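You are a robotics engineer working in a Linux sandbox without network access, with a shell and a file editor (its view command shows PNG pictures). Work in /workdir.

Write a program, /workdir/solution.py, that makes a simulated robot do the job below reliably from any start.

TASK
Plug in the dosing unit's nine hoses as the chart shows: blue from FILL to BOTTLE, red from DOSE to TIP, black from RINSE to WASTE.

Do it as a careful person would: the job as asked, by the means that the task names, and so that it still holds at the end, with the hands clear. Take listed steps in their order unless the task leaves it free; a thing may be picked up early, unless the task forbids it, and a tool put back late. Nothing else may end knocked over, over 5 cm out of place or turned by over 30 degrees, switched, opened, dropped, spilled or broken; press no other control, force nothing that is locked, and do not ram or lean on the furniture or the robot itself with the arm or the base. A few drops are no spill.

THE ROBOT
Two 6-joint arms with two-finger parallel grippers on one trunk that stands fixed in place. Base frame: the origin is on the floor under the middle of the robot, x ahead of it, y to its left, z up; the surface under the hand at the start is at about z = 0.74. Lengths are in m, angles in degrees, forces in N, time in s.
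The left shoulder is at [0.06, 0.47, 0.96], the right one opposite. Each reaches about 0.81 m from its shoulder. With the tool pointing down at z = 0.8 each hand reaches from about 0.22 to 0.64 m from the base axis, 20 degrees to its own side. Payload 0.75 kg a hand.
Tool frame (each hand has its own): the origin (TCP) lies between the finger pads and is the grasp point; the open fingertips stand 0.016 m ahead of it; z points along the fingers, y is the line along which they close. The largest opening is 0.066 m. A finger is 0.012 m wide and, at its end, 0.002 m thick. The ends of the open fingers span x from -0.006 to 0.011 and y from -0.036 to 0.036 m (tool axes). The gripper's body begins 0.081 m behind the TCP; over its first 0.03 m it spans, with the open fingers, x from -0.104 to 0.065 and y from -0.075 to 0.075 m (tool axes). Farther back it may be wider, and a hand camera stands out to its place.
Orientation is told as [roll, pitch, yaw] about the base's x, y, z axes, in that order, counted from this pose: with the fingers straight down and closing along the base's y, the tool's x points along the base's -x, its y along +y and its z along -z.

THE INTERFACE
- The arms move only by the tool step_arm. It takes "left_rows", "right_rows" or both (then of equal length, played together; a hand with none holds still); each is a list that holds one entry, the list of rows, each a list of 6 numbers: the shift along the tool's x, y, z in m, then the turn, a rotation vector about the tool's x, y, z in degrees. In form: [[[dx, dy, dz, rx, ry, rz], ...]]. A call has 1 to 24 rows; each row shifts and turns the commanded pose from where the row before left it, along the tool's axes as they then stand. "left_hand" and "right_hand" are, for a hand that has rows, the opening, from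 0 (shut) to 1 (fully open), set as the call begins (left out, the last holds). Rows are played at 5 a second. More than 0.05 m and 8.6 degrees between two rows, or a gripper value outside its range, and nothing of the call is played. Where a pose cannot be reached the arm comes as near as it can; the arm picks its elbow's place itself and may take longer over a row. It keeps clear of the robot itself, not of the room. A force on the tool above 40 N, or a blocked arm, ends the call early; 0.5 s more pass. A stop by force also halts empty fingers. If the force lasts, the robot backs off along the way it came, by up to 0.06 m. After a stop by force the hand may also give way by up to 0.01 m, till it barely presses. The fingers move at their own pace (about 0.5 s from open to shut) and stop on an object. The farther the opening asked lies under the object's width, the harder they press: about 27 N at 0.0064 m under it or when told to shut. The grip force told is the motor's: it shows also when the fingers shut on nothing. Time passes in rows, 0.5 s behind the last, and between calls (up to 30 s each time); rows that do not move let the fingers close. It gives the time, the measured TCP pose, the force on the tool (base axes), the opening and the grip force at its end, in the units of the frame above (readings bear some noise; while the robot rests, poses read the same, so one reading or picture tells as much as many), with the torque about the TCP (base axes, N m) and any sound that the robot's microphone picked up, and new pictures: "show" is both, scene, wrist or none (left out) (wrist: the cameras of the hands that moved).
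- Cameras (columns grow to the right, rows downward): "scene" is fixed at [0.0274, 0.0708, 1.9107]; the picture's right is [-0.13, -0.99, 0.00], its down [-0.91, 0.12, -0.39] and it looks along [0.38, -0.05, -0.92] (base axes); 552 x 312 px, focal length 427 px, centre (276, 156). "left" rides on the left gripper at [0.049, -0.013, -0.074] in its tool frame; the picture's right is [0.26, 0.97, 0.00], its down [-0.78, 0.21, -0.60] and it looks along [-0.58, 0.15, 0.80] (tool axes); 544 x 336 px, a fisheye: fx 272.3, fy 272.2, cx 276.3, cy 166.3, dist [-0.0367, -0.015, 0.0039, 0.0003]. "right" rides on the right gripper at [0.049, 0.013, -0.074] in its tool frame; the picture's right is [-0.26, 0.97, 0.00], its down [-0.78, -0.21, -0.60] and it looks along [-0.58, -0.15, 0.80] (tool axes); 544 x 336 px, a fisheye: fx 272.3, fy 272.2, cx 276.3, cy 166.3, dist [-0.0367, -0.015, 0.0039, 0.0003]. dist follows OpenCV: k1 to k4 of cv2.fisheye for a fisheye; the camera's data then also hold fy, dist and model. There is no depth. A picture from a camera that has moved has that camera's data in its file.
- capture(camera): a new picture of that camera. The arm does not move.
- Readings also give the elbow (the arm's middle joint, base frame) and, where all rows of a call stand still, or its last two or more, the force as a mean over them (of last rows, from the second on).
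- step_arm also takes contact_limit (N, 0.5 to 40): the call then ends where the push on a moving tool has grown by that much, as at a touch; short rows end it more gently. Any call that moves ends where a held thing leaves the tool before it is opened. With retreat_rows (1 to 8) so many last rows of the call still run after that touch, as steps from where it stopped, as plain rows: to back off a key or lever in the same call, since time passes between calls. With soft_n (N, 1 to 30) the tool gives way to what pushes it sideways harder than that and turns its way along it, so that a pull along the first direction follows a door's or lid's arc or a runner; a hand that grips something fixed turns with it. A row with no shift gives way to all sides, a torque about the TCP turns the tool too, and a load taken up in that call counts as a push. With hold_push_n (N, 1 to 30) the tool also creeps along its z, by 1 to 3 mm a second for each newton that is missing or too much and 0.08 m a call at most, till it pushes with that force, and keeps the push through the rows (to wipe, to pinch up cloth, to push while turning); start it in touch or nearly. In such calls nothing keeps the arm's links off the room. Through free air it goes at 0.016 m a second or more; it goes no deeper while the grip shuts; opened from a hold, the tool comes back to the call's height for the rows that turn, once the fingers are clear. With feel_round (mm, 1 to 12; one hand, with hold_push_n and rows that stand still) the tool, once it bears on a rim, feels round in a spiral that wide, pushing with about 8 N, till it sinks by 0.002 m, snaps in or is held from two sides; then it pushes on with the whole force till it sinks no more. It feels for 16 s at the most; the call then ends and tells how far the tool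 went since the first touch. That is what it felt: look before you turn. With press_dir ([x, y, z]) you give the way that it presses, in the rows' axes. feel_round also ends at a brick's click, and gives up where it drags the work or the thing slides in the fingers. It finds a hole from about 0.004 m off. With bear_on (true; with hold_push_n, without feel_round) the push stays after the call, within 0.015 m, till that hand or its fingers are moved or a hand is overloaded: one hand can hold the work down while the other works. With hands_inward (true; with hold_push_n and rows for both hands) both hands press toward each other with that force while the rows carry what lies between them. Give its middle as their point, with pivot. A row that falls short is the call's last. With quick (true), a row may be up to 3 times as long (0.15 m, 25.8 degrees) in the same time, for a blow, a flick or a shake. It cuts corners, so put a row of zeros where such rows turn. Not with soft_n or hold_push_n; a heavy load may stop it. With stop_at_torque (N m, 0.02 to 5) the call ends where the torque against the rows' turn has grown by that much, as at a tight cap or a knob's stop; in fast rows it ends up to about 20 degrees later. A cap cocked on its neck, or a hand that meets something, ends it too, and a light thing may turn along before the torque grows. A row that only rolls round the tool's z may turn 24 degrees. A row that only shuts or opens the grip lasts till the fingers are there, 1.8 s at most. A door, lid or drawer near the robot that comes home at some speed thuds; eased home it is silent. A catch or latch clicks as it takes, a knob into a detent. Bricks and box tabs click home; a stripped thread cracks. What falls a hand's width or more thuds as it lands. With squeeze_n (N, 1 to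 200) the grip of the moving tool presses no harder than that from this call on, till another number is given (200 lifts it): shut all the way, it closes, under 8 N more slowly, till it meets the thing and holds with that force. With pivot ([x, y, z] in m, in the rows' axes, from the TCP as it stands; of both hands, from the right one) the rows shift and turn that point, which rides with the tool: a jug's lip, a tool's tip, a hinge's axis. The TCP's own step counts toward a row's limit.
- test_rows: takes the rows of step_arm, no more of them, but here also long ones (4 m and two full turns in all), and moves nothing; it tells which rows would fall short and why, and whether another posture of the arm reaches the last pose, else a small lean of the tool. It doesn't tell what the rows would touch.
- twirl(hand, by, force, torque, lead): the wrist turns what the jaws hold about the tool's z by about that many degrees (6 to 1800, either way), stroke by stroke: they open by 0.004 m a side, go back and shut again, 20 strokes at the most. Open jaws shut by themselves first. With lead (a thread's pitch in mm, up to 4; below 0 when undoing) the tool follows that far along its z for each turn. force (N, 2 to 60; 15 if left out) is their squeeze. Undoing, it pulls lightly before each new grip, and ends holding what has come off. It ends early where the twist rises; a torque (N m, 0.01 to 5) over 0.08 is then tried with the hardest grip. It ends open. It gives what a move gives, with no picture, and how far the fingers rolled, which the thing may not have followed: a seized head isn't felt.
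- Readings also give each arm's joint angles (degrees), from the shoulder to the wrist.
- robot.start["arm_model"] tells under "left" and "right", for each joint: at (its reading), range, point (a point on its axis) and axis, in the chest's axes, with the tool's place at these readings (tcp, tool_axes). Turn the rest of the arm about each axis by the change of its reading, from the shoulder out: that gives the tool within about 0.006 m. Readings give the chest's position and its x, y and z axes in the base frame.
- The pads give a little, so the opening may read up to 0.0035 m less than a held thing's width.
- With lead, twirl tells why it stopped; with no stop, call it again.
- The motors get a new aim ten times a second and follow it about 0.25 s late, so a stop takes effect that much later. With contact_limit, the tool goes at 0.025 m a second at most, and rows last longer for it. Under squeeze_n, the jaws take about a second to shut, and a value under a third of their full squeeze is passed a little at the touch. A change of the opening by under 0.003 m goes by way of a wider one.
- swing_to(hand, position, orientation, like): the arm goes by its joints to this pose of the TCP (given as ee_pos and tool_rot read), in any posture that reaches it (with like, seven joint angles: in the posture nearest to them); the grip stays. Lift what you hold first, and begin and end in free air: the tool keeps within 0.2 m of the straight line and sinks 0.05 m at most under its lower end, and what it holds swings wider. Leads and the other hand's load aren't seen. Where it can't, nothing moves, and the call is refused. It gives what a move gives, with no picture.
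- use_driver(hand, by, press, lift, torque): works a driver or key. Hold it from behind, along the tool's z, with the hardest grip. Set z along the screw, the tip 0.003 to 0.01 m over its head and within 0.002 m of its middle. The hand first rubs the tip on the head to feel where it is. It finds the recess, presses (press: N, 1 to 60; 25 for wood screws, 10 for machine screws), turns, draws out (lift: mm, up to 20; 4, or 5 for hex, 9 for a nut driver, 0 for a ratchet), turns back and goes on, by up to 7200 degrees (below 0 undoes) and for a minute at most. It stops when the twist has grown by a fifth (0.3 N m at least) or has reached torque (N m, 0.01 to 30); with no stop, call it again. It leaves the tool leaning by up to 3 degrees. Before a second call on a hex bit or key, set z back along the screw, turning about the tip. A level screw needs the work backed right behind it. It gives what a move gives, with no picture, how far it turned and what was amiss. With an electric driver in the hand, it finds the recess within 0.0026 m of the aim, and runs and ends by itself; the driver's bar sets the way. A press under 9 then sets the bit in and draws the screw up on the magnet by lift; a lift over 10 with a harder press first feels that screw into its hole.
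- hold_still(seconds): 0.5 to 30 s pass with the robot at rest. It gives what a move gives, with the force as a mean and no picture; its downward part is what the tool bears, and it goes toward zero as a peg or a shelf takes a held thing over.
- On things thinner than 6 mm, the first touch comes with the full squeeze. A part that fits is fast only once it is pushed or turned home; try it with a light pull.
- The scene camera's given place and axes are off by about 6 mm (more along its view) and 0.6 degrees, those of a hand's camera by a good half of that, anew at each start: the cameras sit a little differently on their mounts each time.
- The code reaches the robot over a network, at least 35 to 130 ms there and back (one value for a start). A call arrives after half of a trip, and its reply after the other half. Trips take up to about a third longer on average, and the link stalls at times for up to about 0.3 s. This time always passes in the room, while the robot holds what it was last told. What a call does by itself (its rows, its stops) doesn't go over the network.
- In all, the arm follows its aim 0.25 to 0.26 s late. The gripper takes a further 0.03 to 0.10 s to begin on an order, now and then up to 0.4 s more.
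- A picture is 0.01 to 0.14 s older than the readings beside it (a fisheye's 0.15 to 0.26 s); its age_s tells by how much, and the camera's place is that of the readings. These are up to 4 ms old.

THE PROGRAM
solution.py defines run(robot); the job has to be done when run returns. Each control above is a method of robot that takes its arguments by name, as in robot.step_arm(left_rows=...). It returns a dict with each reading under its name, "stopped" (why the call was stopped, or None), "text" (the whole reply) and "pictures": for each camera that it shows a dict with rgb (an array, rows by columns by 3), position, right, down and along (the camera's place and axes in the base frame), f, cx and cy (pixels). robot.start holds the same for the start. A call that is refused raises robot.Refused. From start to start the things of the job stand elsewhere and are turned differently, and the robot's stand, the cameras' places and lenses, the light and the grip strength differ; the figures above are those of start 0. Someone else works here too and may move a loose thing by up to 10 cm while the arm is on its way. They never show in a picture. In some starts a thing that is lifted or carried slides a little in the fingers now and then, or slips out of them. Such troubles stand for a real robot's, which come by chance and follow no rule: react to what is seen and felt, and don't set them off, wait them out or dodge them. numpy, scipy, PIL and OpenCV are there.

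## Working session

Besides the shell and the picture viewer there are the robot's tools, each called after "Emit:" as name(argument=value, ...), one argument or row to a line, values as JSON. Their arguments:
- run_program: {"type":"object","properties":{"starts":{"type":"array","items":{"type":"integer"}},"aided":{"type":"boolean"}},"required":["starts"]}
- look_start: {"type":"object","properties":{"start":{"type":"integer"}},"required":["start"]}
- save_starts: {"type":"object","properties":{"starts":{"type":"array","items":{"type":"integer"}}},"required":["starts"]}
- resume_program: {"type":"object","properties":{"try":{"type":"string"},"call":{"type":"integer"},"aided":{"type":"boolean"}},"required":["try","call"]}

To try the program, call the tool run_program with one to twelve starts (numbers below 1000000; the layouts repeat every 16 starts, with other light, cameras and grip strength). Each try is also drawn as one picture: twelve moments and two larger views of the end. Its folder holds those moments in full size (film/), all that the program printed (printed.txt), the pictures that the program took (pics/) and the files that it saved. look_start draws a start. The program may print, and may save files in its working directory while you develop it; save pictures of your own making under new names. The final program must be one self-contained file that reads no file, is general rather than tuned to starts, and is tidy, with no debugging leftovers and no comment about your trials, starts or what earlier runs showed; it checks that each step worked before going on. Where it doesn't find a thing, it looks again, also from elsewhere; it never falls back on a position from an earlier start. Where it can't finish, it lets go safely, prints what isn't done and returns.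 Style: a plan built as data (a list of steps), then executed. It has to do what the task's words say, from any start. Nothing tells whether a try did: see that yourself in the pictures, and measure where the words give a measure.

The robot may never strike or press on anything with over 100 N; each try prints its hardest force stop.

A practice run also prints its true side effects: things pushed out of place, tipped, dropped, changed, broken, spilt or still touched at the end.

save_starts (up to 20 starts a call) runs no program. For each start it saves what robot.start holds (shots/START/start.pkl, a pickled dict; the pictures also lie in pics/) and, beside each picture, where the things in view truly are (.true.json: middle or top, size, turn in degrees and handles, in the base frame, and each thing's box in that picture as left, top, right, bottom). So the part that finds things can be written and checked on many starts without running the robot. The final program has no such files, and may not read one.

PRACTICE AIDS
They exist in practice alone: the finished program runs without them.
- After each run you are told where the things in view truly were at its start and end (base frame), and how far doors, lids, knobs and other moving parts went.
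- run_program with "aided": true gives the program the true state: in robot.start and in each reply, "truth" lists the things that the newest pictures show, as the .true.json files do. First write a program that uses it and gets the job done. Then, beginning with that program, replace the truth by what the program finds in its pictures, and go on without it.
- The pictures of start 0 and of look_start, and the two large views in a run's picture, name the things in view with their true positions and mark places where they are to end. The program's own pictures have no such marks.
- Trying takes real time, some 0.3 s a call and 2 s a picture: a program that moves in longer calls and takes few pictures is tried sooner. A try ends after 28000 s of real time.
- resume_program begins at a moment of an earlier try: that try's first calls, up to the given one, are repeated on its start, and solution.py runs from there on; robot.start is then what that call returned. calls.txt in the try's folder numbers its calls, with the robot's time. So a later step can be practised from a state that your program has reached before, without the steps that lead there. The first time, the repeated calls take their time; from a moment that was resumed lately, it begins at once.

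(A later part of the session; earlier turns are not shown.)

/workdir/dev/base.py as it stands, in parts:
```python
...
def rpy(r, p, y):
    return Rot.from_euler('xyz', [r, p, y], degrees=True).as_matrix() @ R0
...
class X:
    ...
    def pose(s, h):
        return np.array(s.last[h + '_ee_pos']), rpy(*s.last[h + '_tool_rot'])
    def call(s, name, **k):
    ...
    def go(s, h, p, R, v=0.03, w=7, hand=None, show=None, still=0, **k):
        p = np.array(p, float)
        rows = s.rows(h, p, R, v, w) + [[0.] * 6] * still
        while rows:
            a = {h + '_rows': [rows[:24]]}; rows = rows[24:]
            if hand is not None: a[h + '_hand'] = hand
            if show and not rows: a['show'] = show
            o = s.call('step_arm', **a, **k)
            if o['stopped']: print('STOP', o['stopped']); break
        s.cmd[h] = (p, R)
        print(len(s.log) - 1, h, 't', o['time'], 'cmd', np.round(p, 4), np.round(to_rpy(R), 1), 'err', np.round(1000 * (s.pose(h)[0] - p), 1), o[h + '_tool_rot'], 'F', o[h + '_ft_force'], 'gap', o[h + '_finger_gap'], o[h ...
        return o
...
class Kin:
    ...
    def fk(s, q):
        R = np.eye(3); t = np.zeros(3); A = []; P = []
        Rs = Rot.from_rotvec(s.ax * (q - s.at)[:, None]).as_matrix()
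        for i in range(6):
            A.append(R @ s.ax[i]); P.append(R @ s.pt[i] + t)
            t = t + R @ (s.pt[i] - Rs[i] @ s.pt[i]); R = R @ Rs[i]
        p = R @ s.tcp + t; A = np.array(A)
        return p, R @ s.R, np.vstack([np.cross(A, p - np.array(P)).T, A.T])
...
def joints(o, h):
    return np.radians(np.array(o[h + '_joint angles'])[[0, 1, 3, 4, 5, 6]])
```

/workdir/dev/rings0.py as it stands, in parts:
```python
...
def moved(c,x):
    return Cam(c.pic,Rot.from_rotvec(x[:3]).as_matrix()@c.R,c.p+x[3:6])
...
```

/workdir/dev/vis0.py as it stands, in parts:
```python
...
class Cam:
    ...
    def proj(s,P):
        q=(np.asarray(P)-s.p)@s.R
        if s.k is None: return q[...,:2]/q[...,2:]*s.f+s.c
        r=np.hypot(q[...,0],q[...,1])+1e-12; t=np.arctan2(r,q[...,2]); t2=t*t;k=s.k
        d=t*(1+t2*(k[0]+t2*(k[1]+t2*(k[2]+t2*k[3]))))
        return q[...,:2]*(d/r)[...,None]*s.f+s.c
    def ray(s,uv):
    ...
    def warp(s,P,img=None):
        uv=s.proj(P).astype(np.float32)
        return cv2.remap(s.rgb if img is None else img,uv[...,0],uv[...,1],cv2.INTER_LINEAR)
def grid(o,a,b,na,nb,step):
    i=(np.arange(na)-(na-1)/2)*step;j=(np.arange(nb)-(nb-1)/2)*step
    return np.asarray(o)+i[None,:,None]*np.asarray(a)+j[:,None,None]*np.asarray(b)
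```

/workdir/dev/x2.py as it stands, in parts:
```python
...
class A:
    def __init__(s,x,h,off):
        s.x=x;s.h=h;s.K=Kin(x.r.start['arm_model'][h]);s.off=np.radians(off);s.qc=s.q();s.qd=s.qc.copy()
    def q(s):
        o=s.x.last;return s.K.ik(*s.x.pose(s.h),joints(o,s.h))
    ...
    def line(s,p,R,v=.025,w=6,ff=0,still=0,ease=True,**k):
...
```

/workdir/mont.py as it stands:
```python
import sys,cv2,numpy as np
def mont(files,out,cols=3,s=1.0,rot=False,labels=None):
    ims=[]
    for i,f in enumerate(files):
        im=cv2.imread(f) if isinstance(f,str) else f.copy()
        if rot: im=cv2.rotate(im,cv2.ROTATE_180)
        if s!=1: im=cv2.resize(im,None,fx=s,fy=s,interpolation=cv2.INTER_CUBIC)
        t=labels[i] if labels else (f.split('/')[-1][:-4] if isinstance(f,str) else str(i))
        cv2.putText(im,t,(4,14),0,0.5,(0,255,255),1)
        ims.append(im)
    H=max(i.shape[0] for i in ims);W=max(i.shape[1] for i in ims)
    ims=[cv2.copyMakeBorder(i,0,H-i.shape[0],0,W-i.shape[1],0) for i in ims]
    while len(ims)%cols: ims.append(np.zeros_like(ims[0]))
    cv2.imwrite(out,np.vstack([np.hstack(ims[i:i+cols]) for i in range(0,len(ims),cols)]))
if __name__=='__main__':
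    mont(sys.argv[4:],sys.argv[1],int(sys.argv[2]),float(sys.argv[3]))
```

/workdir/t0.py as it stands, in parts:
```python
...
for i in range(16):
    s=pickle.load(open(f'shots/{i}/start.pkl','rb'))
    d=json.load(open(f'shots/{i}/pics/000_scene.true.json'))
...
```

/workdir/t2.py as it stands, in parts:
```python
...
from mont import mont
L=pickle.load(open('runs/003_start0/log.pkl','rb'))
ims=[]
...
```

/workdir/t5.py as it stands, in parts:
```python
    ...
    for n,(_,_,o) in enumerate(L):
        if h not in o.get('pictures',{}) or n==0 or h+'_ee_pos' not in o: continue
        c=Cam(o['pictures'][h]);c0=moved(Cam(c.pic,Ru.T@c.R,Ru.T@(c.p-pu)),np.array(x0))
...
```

```bash
cd /workdir; cat > t7.py <<'E'
import sys; sys.path.insert(0,'dev')
from rings0 import *
from base import *
from mont import mont
np.set_printoptions(linewidth=220,suppress=True,precision=2)
def toolcam(o,h):
    c=Cam(o['pictures'][h]);R=rpy(*o[h+'_tool_rot']);p=np.array(o[h+'_ee_pos'])
    return Cam(c.pic,R.T@c.R,R.T@(c.p-p))
D=[]
for i in range(16):
    o=pickle.load(open(f'shots/{i}/start.pkl','rb'))
    for h in ('left','right'): D.append((toolcam(o,h),o[h+'_finger_gap'],i,h))
print(np.array([d[0].p for d in D]).T*1000)
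# segments of the +y finger: (x, y beyond the pad, z)
def segs(g,gap):
    a=np.array([g[0],0,g[2]]);b=np.array([g[1],0,g[2]]);c=np.array([g[3],0,-.045]);d=np.array([g[4],g[5],g[2]]);e=np.array([g[6],g[7],-.02])
    S=[]
    for s in (1,-1):
        f=lambda v:(v+[0,gap/2,0])*[1,s,1]
        S+=[(f(a),f(c),.05,1,20,f(b)),(f(a),f(b),.2,.8,8,f(c)),(f(d),f(e),.08,1,14,f(c))]
    return S
def pts(g,gap):
    P=[];T=[];I=[]
    for a,b,t0,t1,n,ins in segs(g,gap):
        for t in np.linspace(t0,t1,n): P.append(a+t*(b-a));T.append(b-a);I.append(ins)
    return np.array(P),np.array(T),np.array(I)
def edges(c,g,gap,w):
    P,T,I=pts(g,gap);uv=c.proj(P);t=c.proj(P+T*1e-3)-uv;n=t[:,::-1]*[1,-1];n/=np.linalg.norm(n,axis=1)[:,None]
    n*=-np.sign(((c.proj(I)-uv)*n).sum(1))[:,None]
    s=np.arange(-w-3,w+3.01,.5);q=(uv[:,None]+n[:,None]*s[None,:,None]).astype(np.float32)
    v=cv2.remap(c.rgb.astype(np.float32).mean(2),q[...,0],q[...,1],cv2.INTER_LINEAR)
    d=ndi.gaussian_filter1d(v,2,axis=1,order=1)*2;i=(d[:,6:-6]).argmax(1)+6;r=np.arange(len(i))
    sub=.5*(d[r,i-1]-d[r,i+1])/np.minimum(d[r,i-1]-2*d[r,i]+d[r,i+1],-1e-9)
    ok=(d[r,i]>4)&(np.abs(sub)<.7)&(v[r,i-5]<75)
    return np.nonzero(ok)[0],(uv+n*(s[i]+sub*.5)[:,None])[ok],n[ok]
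g=np.array([-.005,.005,.016,-.014,.005,.002,.016,.02]);X=np.zeros((len(D),6))
from scipy.sparse import lil_matrix
for it,w in enumerate((22,14,8,5,3,3)):
    E=[edges(moved(d[0],x),g,d[1],w) for d,x in zip(D,X)]
    def res(z):
        g=z[:8];P=pts(g,.066)[0];X=z[8:].reshape(-1,6)
        return np.r_[np.concatenate([((moved(d[0],x).proj(P[e[0]])-e[1])*e[2]).sum(1)/.3 for d,x,e in zip(D,X,E)]),(X/([.005]*3+[.003]*3)).ravel()*.5]
    N=[len(e[0]) for e in E];sp=lil_matrix((sum(N)+6*len(N),8+6*len(N)),dtype=int);sp[:sum(N),:8]=1;i=0
    for j,n in enumerate(N): sp[i:i+n,8+6*j:14+6*j]=1;i+=n
    for j in range(6*len(N)): sp[i+j,8+j]=1
    r=least_squares(res,np.r_[g,X.ravel()],jac_sparsity=sp,loss='cauchy',f_scale=w/1.5,x_scale=.003,max_nfev=25,tr_options=dict(atol=1e-9,btol=1e-9))
    g=r.x[:8];X=r.x[8:].reshape(-1,6);print(w,g*1000,np.median(np.abs(r.fun[:sum(N)]))*.3,np.mean(N))
print(np.degrees(X[:,:3]).T,X[:,3:].T*1000,sep='\n');print('mean',np.degrees(X[:,:3]).mean(0),X[:,3:].mean(0)*1000,'sd',np.degrees(X[:,:3]).std(0),X[:,3:].std(0)*1000)
print('true cam pos',np.array([d[0].p+x[3:] for d,x in zip(D,X)]).T*1000)
ims=[]
for j in (0,1,6,9):
    c=moved(D[j][0],X[j]);im=cv2.resize(c.rgb[...,::-1],None,fx=1.5,fy=1.5)
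    for u in c.proj(pts(g,.066)[0]): cv2.circle(im,tuple(np.int32((u+.5)*1.5)),1,(0,255,0),-1)
    ims.append(im)
mont(ims,'v/a.png',2)
L=pickle.load(open('runs/003_start0/log.pkl','rb'));o=L[14][2];K=Kin(L[0][2]['arm_model']['right']);t=toolcam(o,'right')
p,R,_=K.fk(joints(o,'right')+np.radians([0.18,0.41,-0.33,-3.24,-0.53,1.05]));c=Cam(t.pic,R@t.R,p+R@(t.p+[-.0014,.0007,.0045]))
r=c.ray([268,75]);P=c.p+r*(.746-c.p[2])/r[2];print(P,c.p)
im=c.warp(grid(P,[.99,-.13,0],[-.13,-.99,0],700,250,.0001))[...,::-1].copy()
for k in range(0,700,50): cv2.line(im,(k,0),(k,20),(0,255,255),1)
cv2.imwrite('v/b.png',cv2.resize(im,None,fx=2,fy=2))
E
time python3 t7.py
```

```text
[[ 47.84  47.96  47.69  48.11  49.14  49.18  48.58  48.28  49.08  49.08  49.44  48.61  49.44  48.94  48.31  48.47  47.95  48.08  48.71  49.31  49.28  49.02  49.45  49.42  48.48  48.28  47.91  47.7   48.64  48.92  47.94
   48.38]
 [-12.67  13.13 -12.77  12.9  -13.09  12.67 -12.19  13.27 -13.31  12.58 -12.57  13.27 -13.49  12.9  -13.4   12.39 -12.88  12.48 -13.57  12.61 -12.66  13.37 -12.79  13.01 -11.88  13.23 -12.28  13.09 -13.37  12.27 -13.08
   12.4 ]
 [-74.36 -73.73 -74.62 -73.82 -74.37 -73.91 -74.28 -73.91 -74.77 -73.91 -74.44 -73.83 -74.38 -73.65 -74.52 -73.78 -74.38 -73.62 -73.93 -74.07 -74.41 -73.67 -74.57 -73.71 -74.68 -73.56 -74.5  -73.62 -74.35 -73.66 -74.38
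  -73.58]]
22 [ -1.8    4.8   15.55 -13.95   8.14   1.78  14.89  17.52] 0.5900376791296638 70.53125
14 [ -1.67   4.83  16.36 -14.25   8.1    1.16  15.39  16.66] 0.34458782205658994 66.65625
8 [ -1.76   4.83  16.33 -14.3    8.14   0.96  15.47  16.4 ] 0.30016436772791627 66.03125
5 [ -1.77   4.83  16.32 -14.34   8.16   0.92  15.5   16.35] 0.2847094063214611 66.4375
3 [ -1.8    4.83  16.28 -14.4    8.18   0.92  15.49  16.36] 0.2540768665446896 65.71875
3 [ -1.8    4.83  16.3  -14.43   8.17   0.93  15.5   16.34] 0.25117390419665736 65.53125
[[-0.   -0.04 -0.01  0.02 -0.05 -0.05 -0.02 -0.04 -0.02 -0.04  0.03  0.03 -0.04  0.    0.02 -0.05  0.01 -0.    0.02 -0.03  0.01 -0.01  0.01 -0.04  0.04 -0.04 -0.03 -0.03  0.02 -0.   -0.02 -0.  ]
 [ 0.03  0.   -0.01  0.01 -0.01  0.   -0.01 -0.    0.02  0.01 -0.03  0.    0.01 -0.01  0.01 -0.02 -0.02  0.02  0.01 -0.   -0.02  0.02  0.02  0.01 -0.   -0.03 -0.02 -0.01  0.   -0.01  0.01 -0.02]
 [ 0.    0.01  0.03  0.01  0.1   0.01 -0.02  0.04 -0.04  0.06 -0.02  0.02  0.   -0.05 -0.01 -0.01  0.02 -0.   -0.06  0.03  0.03  0.03  0.02  0.09 -0.06  0.05  0.09  0.04  0.01 -0.03  0.04 -0.07]]
[[ 5.75 -1.78  0.8  -1.42  0.05 -1.52  1.33 -0.3   3.51 -0.73 -6.99  3.13  4.16 -2.35 -1.63 -1.19 -3.8   1.67  0.89 -0.05 -5.6   2.64  4.06 -4.16  1.6  -2.19 -0.84 -0.38 -1.39 -3.04  1.29  3.7 ]
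 [-0.41 -0.15  0.1  -4.43 -2.65  1.14  2.73 -0.46  3.4  -1.69  0.85 -3.31  3.19  0.6   1.56  1.74 -0.28 -0.6   2.68  0.39 -1.12 -1.9  -2.09 -3.92  0.41 -0.94 -1.07 -2.67 -0.25  0.5   0.4   4.57]
 [ 0.95  4.58 -5.02  0.84 -2.38  4.21 -4.33  3.17 -0.19  2.61  3.56 -3.88 -3.06 -0.99  5.47  0.22  0.93  3.06 -0.24 -3.7   2.76 -3.    2.48  7.77 -5.05 -4.16 -2.92 -2.06  3.69 -0.87  1.73 -5.74]]
mean [-0.01 -0.    0.01] [-0.15 -0.11  0.01] sd [0.03 0.02 0.04] [2.88 2.09 3.48]
true cam pos [[ 53.59  46.19  48.49  46.69  49.2   47.66  49.91  47.98  52.59  48.35  42.45  51.74  53.61  46.59  46.68  47.29  44.15  49.75  49.6   49.26  43.67  51.66  53.51  45.26  50.08  46.09  47.07  47.32  47.26  45.88  49.24
   52.08]
 [-13.08  12.98 -12.66   8.47 -15.74  13.81  -9.45  12.81  -9.91  10.89 -11.72   9.96 -10.3   13.5  -11.84  14.12 -13.16  11.89 -10.89  13.01 -13.77  11.47 -14.88   9.1  -11.47  12.28 -13.34  10.42 -13.62  12.77 -12.68
   16.96]
 [-73.41 -69.15 -79.63 -72.97 -76.76 -69.71 -78.61 -70.74 -74.96 -71.3  -70.88 -77.71 -77.43 -74.65 -69.04 -73.56 -73.45 -70.56 -74.18 -77.77 -71.65 -76.67 -72.09 -65.94 -79.72 -77.72 -77.42 -75.67 -70.67 -74.53 -72.65
  -79.32]]
[ 0.36 -0.36  0.75] [ 0.32 -0.34  0.87]
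real	0m6.381s
user	0m6.262s
sys	0m0.195s
```

View /workdir/v/a.png

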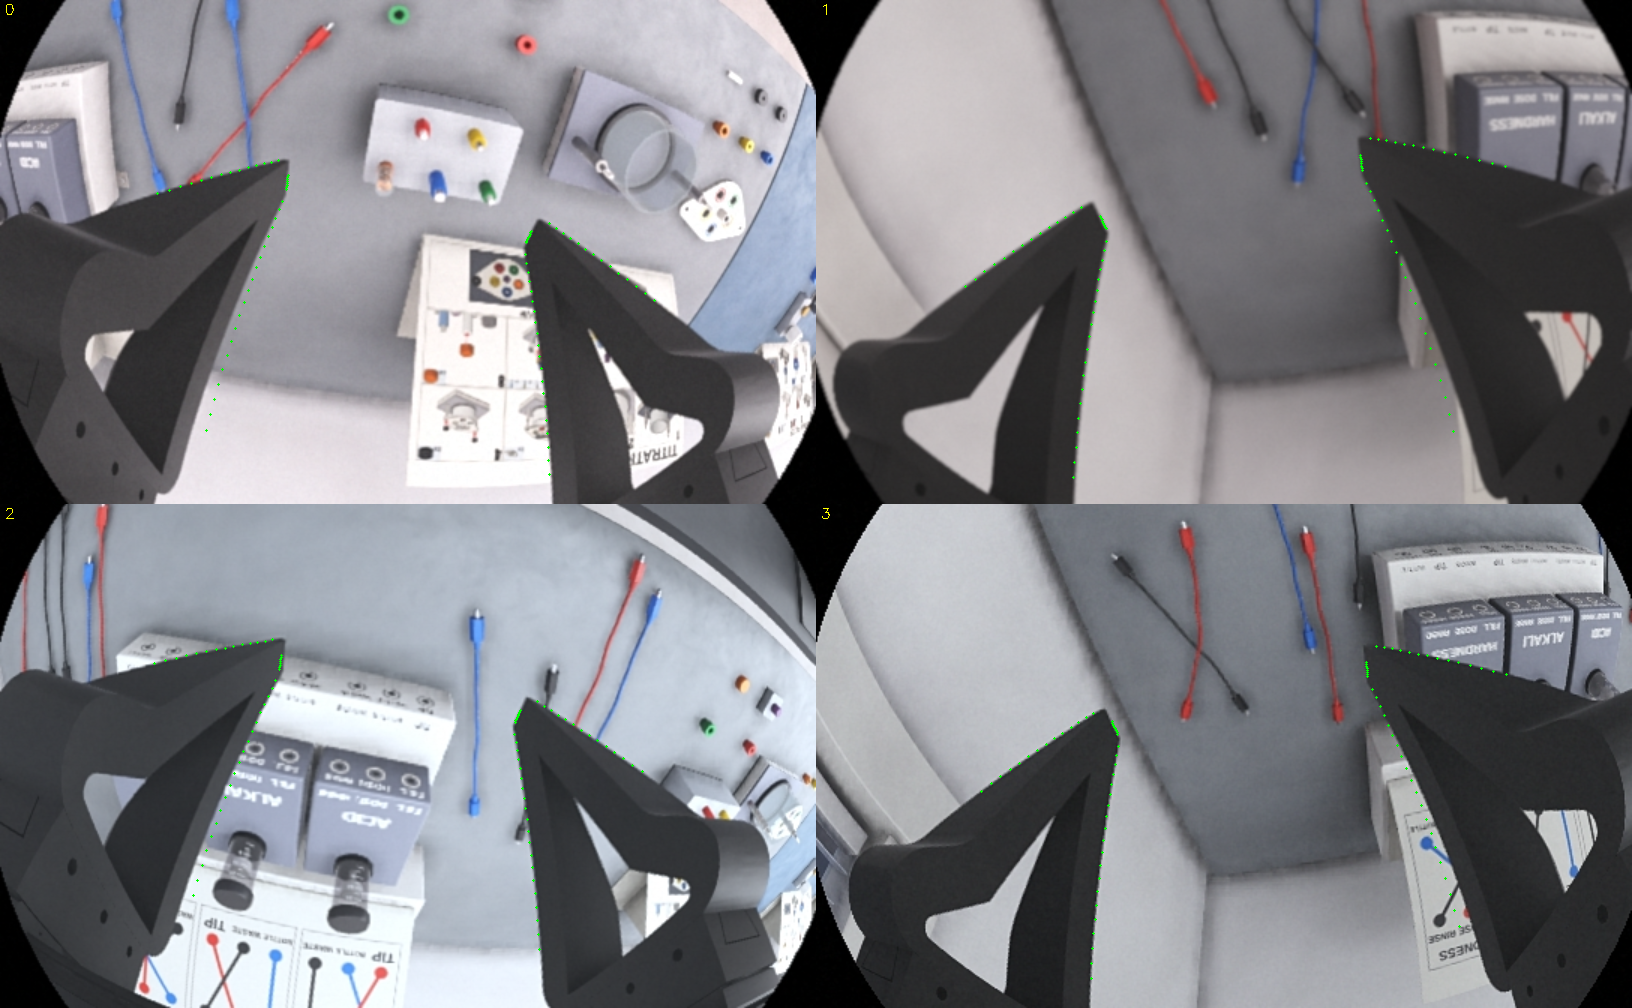

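View /workdir/v/b.png

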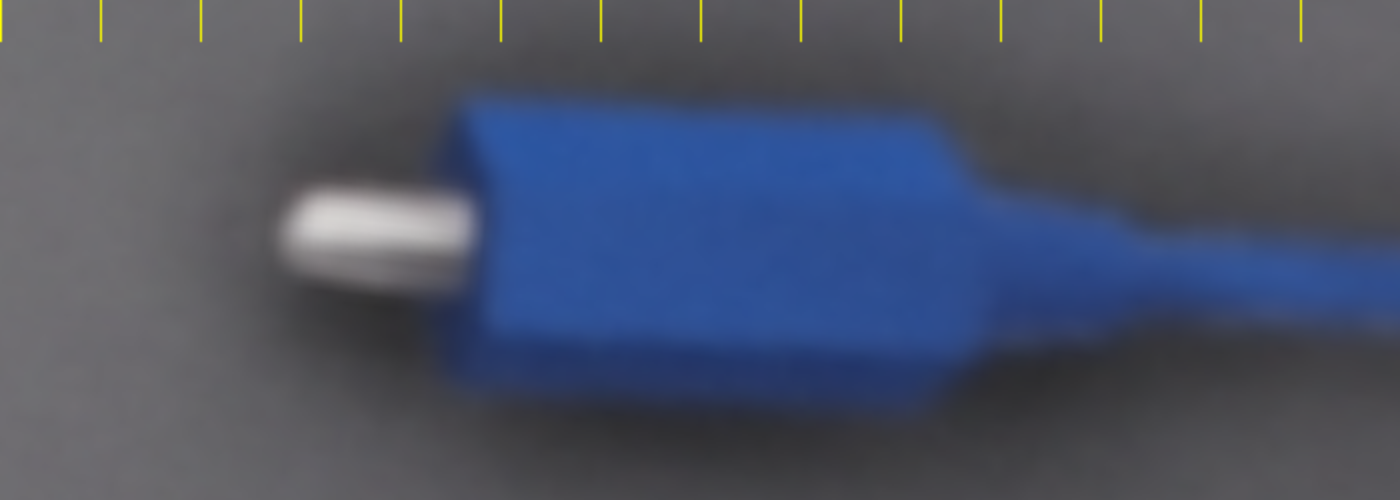

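```bash
cd /workdir && ls && ls runs && cat dev/base.py dev/x2.py
```

```text
dev
mont.py
pics
runs
shots
solution.py
start0
t0.py
t1.py
t2.py
t3.py
t4.py
t5.py
t6.py
t7.py
v
002_start11
003_start0
004_start0
005_start0
005_start16
006_start0
import numpy as np, pickle, time, cv2
from scipy.spatial.transform import Rotation as Rot
R0 = np.diag([-1.0, 1.0, -1.0])
def rpy(r, p, y):
    return Rot.from_euler('xyz', [r, p, y], degrees=True).as_matrix() @ R0
def to_rpy(R):
    return Rot.from_matrix(R @ R0).as_euler('xyz', degrees=True)
class X:
    def __init__(s, robot):
        s.r = robot; s.last = robot.start; s.log = [('start', {}, robot.start)]
        s.cmd = {h: s.pose(h) for h in ('left', 'right')}
    def pose(s, h):
        return np.array(s.last[h + '_ee_pos']), rpy(*s.last[h + '_tool_rot'])
    def call(s, name, **k):
        o = getattr(s.r, name)(**k)
        s.log.append((name, k, o))
        if 'left_ee_pos' in o: s.last = o
        return o
    def rows(s, h, p, R, v=0.03, w=7):
        p0, R0_ = s.cmd[h]
        rv = Rot.from_matrix(R0_.T @ R).as_rotvec()
        n = max(1, int(np.ceil(max(np.linalg.norm(p - p0) / v, np.degrees(np.linalg.norm(rv)) / w))))
        rows = []
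        for i in range(n):
            Ri = R0_ @ Rot.from_rotvec(rv * i / n).as_matrix()
            rows.append([*map(float, Ri.T @ (p - p0) / n), *map(float, np.degrees(rv / n))])
        return rows
    def go(s, h, p, R, v=0.03, w=7, hand=None, show=None, still=0, **k):
        p = np.array(p, float)
        rows = s.rows(h, p, R, v, w) + [[0.] * 6] * still
        while rows:
            a = {h + '_rows': [rows[:24]]}; rows = rows[24:]
            if hand is not None: a[h + '_hand'] = hand
            if show and not rows: a['show'] = show
            o = s.call('step_arm', **a, **k)
            if o['stopped']: print('STOP', o['stopped']); break
        s.cmd[h] = (p, R)
        print(len(s.log) - 1, h, 't', o['time'], 'cmd', np.round(p, 4), np.round(to_rpy(R), 1), 'err', np.round(1000 * (s.pose(h)[0] - p), 1), o[h + '_tool_rot'], 'F', o[h + '_ft_force'], 'gap', o[h + '_finger_gap'], o[h + '_joint angles'])
        return o
    def save(s):
        pickle.dump(s.log, open('log.pkl', 'wb'))
class Kin:
    def __init__(s, m):
        k = [0, 1, 3, 4, 5, 6]
        s.at = np.radians(np.array(m['at'])[k]); s.pt = np.array(m['point'])[k] + [0, 0, .96]
        s.ax = np.array(m['axis'])[k]; s.ax /= np.linalg.norm(s.ax, axis=1)[:, None]
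        s.tcp = np.array(m['tcp']) + [0, 0, .96]; u, _, v = np.linalg.svd(np.array(m['tool_axes']).T); s.R = u @ v
    def fk(s, q):
        R = np.eye(3); t = np.zeros(3); A = []; P = []
        Rs = Rot.from_rotvec(s.ax * (q - s.at)[:, None]).as_matrix()
        for i in range(6):
            A.append(R @ s.ax[i]); P.append(R @ s.pt[i] + t)
            t = t + R @ (s.pt[i] - Rs[i] @ s.pt[i]); R = R @ Rs[i]
        p = R @ s.tcp + t; A = np.array(A)
        return p, R @ s.R, np.vstack([np.cross(A, p - np.array(P)).T, A.T])
    def ik(s, p, R, q):
        q = q.copy()
        for _ in range(30):
            p0, R0_, J = s.fk(q)
            e = np.r_[p - p0, Rot.from_matrix(R @ R0_.T).as_rotvec()]
            d = np.linalg.solve(J.T @ J + 1e-7 * np.eye(6), J.T @ e)
            q += d * min(1, .3 / (np.abs(d).max() + 1e-12))
            if np.abs(d).max() < 1e-7: break
        return q
def joints(o, h):
    return np.radians(np.array(o[h + '_joint angles'])[[0, 1, 3, 4, 5, 6]])
np.set_printoptions(linewidth=220,suppress=True,precision=2)
LIM=np.radians([[-172,172],[-100,67],[12,174],[-172,172],[14,122],[-172,172]])
class A:
    def __init__(s,x,h,off):
        s.x=x;s.h=h;s.K=Kin(x.r.start['arm_model'][h]);s.off=np.radians(off);s.qc=s.q();s.qd=s.qc.copy()
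    def q(s):
        o=s.x.last;return s.K.ik(*s.x.pose(s.h),joints(o,s.h))
    def true(s,q=None):
        return s.K.fk((s.q() if q is None else q)+s.off)[:2]
    def ik(s,p,R,seed=None):
        q=s.K.ik(np.array(p,float),R,(s.qd if seed is None else seed)+s.off)-s.off
        assert np.linalg.norm(s.true(q)[0]-p)<1e-4 and (q>LIM[:,0]).all() and (q<LIM[:,1]).all(),np.degrees(q)
        return q
    def swing(s,q):
        p,R,_=s.K.fk(q);d=np.degrees(q)
        o=s.x.call('swing_to',hand=s.h,position=list(map(float,p)),orientation=list(map(float,to_rpy(R))),like=[float(v) for v in np.insert(d,2,0)])
        s.qc=q.copy();s.qd=q.copy();s.rep(o,'swing');return o
    def rep(s,o,tag=''):
        q=s.q();p,R=s.true(q);pd,Rd=s.true(s.qd)
        print(len(s.x.log)-1,s.h,tag,'t',o['time'],'p',np.round(p*1000,1),'err',np.round((p-pd)*1000,1),np.round(np.degrees(Rot.from_matrix(R@Rd.T).as_rotvec()),1),'lag',np.degrees(s.qc-q),'F',o[s.h+'_ft_force'],'gap',o[s.h+'_finger_gap'],o['stopped'] or '',[l for l in o['text'].split('\n') if not l.startswith(('left_','right_','chest','time','left joints','right joints','stops so'))])
    def play(s,Q,hand=None,show=None,tag='',**k):
        rows=[];p0,R0_,_=s.K.fk(s.qc)
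        for q in Q:
            p,R,_=s.K.fk(q);rows.append([*map(float,R0_.T@(p-p0)),*map(float,np.degrees(Rot.from_matrix(R0_.T@R).as_rotvec()))]);p0,R0_=p,R
        while rows:
            a={s.h+'_rows':[rows[:24]]};rows=rows[24:]
            if hand is not None:a[s.h+'_hand']=hand
            if show and not rows:a['show']=show
            o=s.x.call('step_arm',**a,**k)
            if o['stopped'] or 'out of reach' in o['text']: break
        s.qc=Q[-1].copy();s.x.cm[len(s.x.log)-1]=(s.h,s.qc.copy(),s.qd.copy());s.rep(o,tag)
        if 'out of reach' in o['text'] or (o['stopped'] and 'passed' in o['stopped']): raise RuntimeError('halt')
        return o
    def line(s,p,R,v=.025,w=6,ff=0,still=0,ease=True,**k):
        p=np.array(p,float);p0,R0_=s.true(s.qd);rv=Rot.from_matrix(R0_.T@R).as_rotvec()
        n=max(1,int(np.ceil((1.5 if ease else 1)*max(np.linalg.norm(p-p0)/v,np.degrees(np.linalg.norm(rv))/w)-1e-6)));Q=[];q=s.qd
        for t in np.arange(1,n+1)/n:
            if ease:t=t*t*(3-2*t)
            q=s.ik(p0+t*(p-p0),R0_@Rot.from_rotvec(rv*t).as_matrix(),q);Q.append(q+ff)
        s.qd=q
        return s.play(Q+[Q[-1]]*still,**k)
```

```bash
cd /workdir && cat dev/vis0.py dev/rings0.py && cat t7.py && cat mont.py
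```

```text
import numpy as np, cv2, pickle
from scipy.spatial.transform import Rotation as Rot
from scipy.optimize import least_squares
class Cam:
    def __init__(s,pic,R=None,p=None):
        s.pic=pic; s.rgb=pic['rgb']
        s.R=np.array([pic['right'],pic['down'],pic['along']]).T if R is None else R
        u,_,vt=np.linalg.svd(s.R); s.R=u@vt
        s.p=np.array(pic['position']) if p is None else p
        s.f=np.array([pic['f'],pic.get('fy',pic['f'])]); s.c=np.array([pic['cx'],pic['cy']]); s.k=pic.get('dist')
    def proj(s,P):
        q=(np.asarray(P)-s.p)@s.R
        if s.k is None: return q[...,:2]/q[...,2:]*s.f+s.c
        r=np.hypot(q[...,0],q[...,1])+1e-12; t=np.arctan2(r,q[...,2]); t2=t*t;k=s.k
        d=t*(1+t2*(k[0]+t2*(k[1]+t2*(k[2]+t2*k[3]))))
        return q[...,:2]*(d/r)[...,None]*s.f+s.c
    def ray(s,uv):
        m=(np.asarray(uv,float)-s.c)/s.f
        if s.k is None: q=np.concatenate([m,np.ones_like(m[...,:1])],-1); q/=np.linalg.norm(q,axis=-1,keepdims=True)
        else:
            d=np.linalg.norm(m,axis=-1)+1e-12;t=d.copy();k=s.k
            for _ in range(8):
                t2=t*t; t=d/(1+t2*(k[0]+t2*(k[1]+t2*(k[2]+t2*k[3]))))
            q=np.concatenate([m*(np.sin(t)/d)[...,None],np.cos(t)[...,None]],-1)
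        return q@s.R.T
    def warp(s,P,img=None):
        uv=s.proj(P).astype(np.float32)
        return cv2.remap(s.rgb if img is None else img,uv[...,0],uv[...,1],cv2.INTER_LINEAR)
def grid(o,a,b,na,nb,step):
    i=(np.arange(na)-(na-1)/2)*step;j=(np.arange(nb)-(nb-1)/2)*step
    return np.asarray(o)+i[None,:,None]*np.asarray(a)+j[:,None,None]*np.asarray(b)
from vis0 import *
from scipy import ndimage as ndi
GEO=np.array([0.034,0.116,0.055,0.056])
def sockets(g=GEO):
    return np.array([[g[2]*r,-(i//3-1)*g[1]-(i%3-1)*g[0],g[3]*r] for r in (0,1) for i in range(9)])
ANG=np.arange(32)*np.pi/16; DIRS=np.c_[0*ANG,np.cos(ANG),np.sin(ANG)]
def logim(c):
    return np.log(c.rgb.astype(np.float32).mean(2)+6)
def coarse(c,S,win):
    g=logim(c);out=[];st=0.0005;n=int(2*(win+.011)/st)|1
    r=np.hypot(*np.meshgrid(*[np.arange(-21,22)*st]*2))
    for k,s in enumerate(S):
        uv=c.proj(s)
        if not(10<uv[0]<534 and 10<uv[1]<326): continue
        T=(((r>.007)&(r<.009))*(1. if k>8 else -.5)-(r<.0035)*(.4 if k>8 else 1.)).astype(np.float32);T=cv2.GaussianBlur(T,(0,0),1.2)
        P=grid(s,[0,1,0],[0,0,1],n,n,st);m=cv2.matchTemplate(c.warp(P,g),T,cv2.TM_CCOEFF_NORMED)
        j,i=np.unravel_index(m.argmax(),m.shape)
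        if m[j,i]>.55: out.append((k,c.proj(P[j+21,i+21]),m[j,i]))
    return out
def moved(c,x):
    return Cam(c.pic,Rot.from_rotvec(x[:3]).as_matrix()@c.R,c.p+x[3:6])
def ridge(c,S,win):
    g=logim(c);st=.0002;rr=.008+np.arange(-25,26)*st
    P=S[:,None,None,:]+DIRS[None,:,None,:]*rr[None,None,:,None]
    v=c.warp(P.reshape(-1,len(rr),3),g).reshape(len(S),32,-1)
    v=ndi.gaussian_filter1d(v,1.5,axis=2)*np.where(np.arange(len(S))>8,1,-1)[:,None,None]
    d=10;a=v[...,d:-d]-v[...,:-2*d];b=v[...,d:-d]-v[...,2*d:];s=(a+b)/2;off=rr[d:-d]-.008
    i=np.where(np.abs(off)<=win,s,-9).argmax(2).clip(1,len(off)-2);t=lambda A,o=0:np.take_along_axis(A,(i+o)[...,None],2)[...,0]
    den=t(s,-1)-2*t(s)+t(s,1);sub=(.5*(t(s,-1)-t(s,1))/np.minimum(den,-1e-9))
    ok=(np.minimum(t(a),t(b))>.06)&(np.minimum(t(a),t(b))>.45*np.maximum(t(a),t(b)))&(np.abs(sub)<=.6)
    Q=S[:,None]+DIRS*(.008+off[i]+sub*st)[...,None];uv=c.proj(Q)
    tg=c.proj(Q+np.cross(DIRS,[1,0,0])*1e-4)-uv;nr=tg[...,::-1]*[1,-1];nr/=np.linalg.norm(nr,axis=-1,keepdims=True)
    sc=np.abs(((c.proj(Q+DIRS*1e-3)-uv)*nr).sum(-1))
    ok&=(sc>.8)&(uv[...,0]>3)&(uv[...,0]<540)&(uv[...,1]>3)&(uv[...,1]<332)
    ok&=ok.sum(1,keepdims=True)>=10
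    k,a_=np.nonzero(ok)
    return k,a_,uv[ok],nr[ok]
def track(c0,S,win=.014):
    c=c0;x=np.zeros(6)
    for w in (win,.005):
        o=coarse(c,S,w)
        if len(o)<2: return None
        k=[a[0] for a in o];uv=np.array([a[1] for a in o])
        x=least_squares(lambda x:np.r_[(moved(c0,x).proj(S[k])-uv).ravel(),x[:3]/.05,x[3:]/.01],x,loss='cauchy',f_scale=2,x_scale=.01).x;c=moved(c0,x)
    for w in (.002,.001):
        k,a,uv,nr=ridge(c,S,w)
        if len(k)<20: return None
        r=least_squares(lambda x:np.r_[((moved(c0,x).proj(S[k]+DIRS[a]*.008)-uv)*nr).sum(1)/.3,x[:3]/.05,x[3:]/.01],x,loss='soft_l1',x_scale=.01);x=r.x;c=moved(c0,x)
    return c,(k,a,uv,nr),np.std(r.fun[:-6])*.3,np.linalg.inv(r.jac.T@r.jac)
import sys; sys.path.insert(0,'dev')
from rings0 import *
from base import *
from mont import mont
np.set_printoptions(linewidth=220,suppress=True,precision=2)
def toolcam(o,h):
    c=Cam(o['pictures'][h]);R=rpy(*o[h+'_tool_rot']);p=np.array(o[h+'_ee_pos'])
    return Cam(c.pic,R.T@c.R,R.T@(c.p-p))
D=[]
for i in range(16):
    o=pickle.load(open(f'shots/{i}/start.pkl','rb'))
    for h in ('left','right'): D.append((toolcam(o,h),o[h+'_finger_gap'],i,h))
print(np.array([d[0].p for d in D]).T*1000)
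# segments of the +y finger: (x, y beyond the pad, z)
def segs(g,gap):
    a=np.array([g[0],0,g[2]]);b=np.array([g[1],0,g[2]]);c=np.array([g[3],0,-.045]);d=np.array([g[4],g[5],g[2]]);e=np.array([g[6],g[7],-.02])
    S=[]
    for s in (1,-1):
        f=lambda v:(v+[0,gap/2,0])*[1,s,1]
        S+=[(f(a),f(c),.05,1,20,f(b)),(f(a),f(b),.2,.8,8,f(c)),(f(d),f(e),.08,1,14,f(c))]
    return S
def pts(g,gap):
    P=[];T=[];I=[]
    for a,b,t0,t1,n,ins in segs(g,gap):
        for t in np.linspace(t0,t1,n): P.append(a+t*(b-a));T.append(b-a);I.append(ins)
    return np.array(P),np.array(T),np.array(I)
def edges(c,g,gap,w):
    P,T,I=pts(g,gap);uv=c.proj(P);t=c.proj(P+T*1e-3)-uv;n=t[:,::-1]*[1,-1];n/=np.linalg.norm(n,axis=1)[:,None]
    n*=-np.sign(((c.proj(I)-uv)*n).sum(1))[:,None]
    s=np.arange(-w-3,w+3.01,.5);q=(uv[:,None]+n[:,None]*s[None,:,None]).astype(np.float32)
    v=cv2.remap(c.rgb.astype(np.float32).mean(2),q[...,0],q[...,1],cv2.INTER_LINEAR)
    d=ndi.gaussian_filter1d(v,2,axis=1,order=1)*2;i=(d[:,6:-6]).argmax(1)+6;r=np.arange(len(i))
    sub=.5*(d[r,i-1]-d[r,i+1])/np.minimum(d[r,i-1]-2*d[r,i]+d[r,i+1],-1e-9)
    ok=(d[r,i]>4)&(np.abs(sub)<.7)&(v[r,i-5]<75)
    return np.nonzero(ok)[0],(uv+n*(s[i]+sub*.5)[:,None])[ok],n[ok]
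g=np.array([-.005,.005,.016,-.014,.005,.002,.016,.02]);X=np.zeros((len(D),6))
from scipy.sparse import lil_matrix
for it,w in enumerate((22,14,8,5,3,3)):
    E=[edges(moved(d[0],x),g,d[1],w) for d,x in zip(D,X)]
    def res(z):
        g=z[:8];P=pts(g,.066)[0];X=z[8:].reshape(-1,6)
        return np.r_[np.concatenate([((moved(d[0],x).proj(P[e[0]])-e[1])*e[2]).sum(1)/.3 for d,x,e in zip(D,X,E)]),(X/([.005]*3+[.003]*3)).ravel()*.5]
    N=[len(e[0]) for e in E];sp=lil_matrix((sum(N)+6*len(N),8+6*len(N)),dtype=int);sp[:sum(N),:8]=1;i=0
    for j,n in enumerate(N): sp[i:i+n,8+6*j:14+6*j]=1;i+=n
    for j in range(6*len(N)): sp[i+j,8+j]=1
    r=least_squares(res,np.r_[g,X.ravel()],jac_sparsity=sp,loss='cauchy',f_scale=w/1.5,x_scale=.003,max_nfev=25,tr_options=dict(atol=1e-9,btol=1e-9))
    g=r.x[:8];X=r.x[8:].reshape(-1,6);print(w,g*1000,np.median(np.abs(r.fun[:sum(N)]))*.3,np.mean(N))
print(np.degrees(X[:,:3]).T,X[:,3:].T*1000,sep='\n');print('mean',np.degrees(X[:,:3]).mean(0),X[:,3:].mean(0)*1000,'sd',np.degrees(X[:,:3]).std(0),X[:,3:].std(0)*1000)
print('true cam pos',np.array([d[0].p+x[3:] for d,x in zip(D,X)]).T*1000)
ims=[]
for j in (0,1,6,9):
    c=moved(D[j][0],X[j]);im=cv2.resize(c.rgb[...,::-1],None,fx=1.5,fy=1.5)
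    for u in c.proj(pts(g,.066)[0]): cv2.circle(im,tuple(np.int32((u+.5)*1.5)),1,(0,255,0),-1)
    ims.append(im)
mont(ims,'v/a.png',2)
L=pickle.load(open('runs/003_start0/log.pkl','rb'));o=L[14][2];K=Kin(L[0][2]['arm_model']['right']);t=toolcam(o,'right')
p,R,_=K.fk(joints(o,'right')+np.radians([0.18,0.41,-0.33,-3.24,-0.53,1.05]));c=Cam(t.pic,R@t.R,p+R@(t.p+[-.0014,.0007,.0045]))
r=c.ray([268,75]);P=c.p+r*(.746-c.p[2])/r[2];print(P,c.p)
im=c.warp(grid(P,[.99,-.13,0],[-.13,-.99,0],700,250,.0001))[...,::-1].copy()
for k in range(0,700,50): cv2.line(im,(k,0),(k,20),(0,255,255),1)
cv2.imwrite('v/b.png',cv2.resize(im,None,fx=2,fy=2))
import sys,cv2,numpy as np
def mont(files,out,cols=3,s=1.0,rot=False,labels=None):
    ims=[]
    for i,f in enumerate(files):
        im=cv2.imread(f) if isinstance(f,str) else f.copy()
        if rot: im=cv2.rotate(im,cv2.ROTATE_180)
        if s!=1: im=cv2.resize(im,None,fx=s,fy=s,interpolation=cv2.INTER_CUBIC)
        t=labels[i] if labels else (f.split('/')[-1][:-4] if isinstance(f,str) else str(i))
        cv2.putText(im,t,(4,14),0,0.5,(0,255,255),1)
        ims.append(im)
    H=max(i.shape[0] for i in ims);W=max(i.shape[1] for i in ims)
    ims=[cv2.copyMakeBorder(i,0,H-i.shape[0],0,W-i.shape[1],0) for i in ims]
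    while len(ims)%cols: ims.append(np.zeros_like(ims[0]))
    cv2.imwrite(out,np.vstack([np.hstack(ims[i:i+cols]) for i in range(0,len(ims),cols)]))
if __name__=='__main__':
    mont(sys.argv[4:],sys.argv[1],int(sys.argv[2]),float(sys.argv[3]))
```

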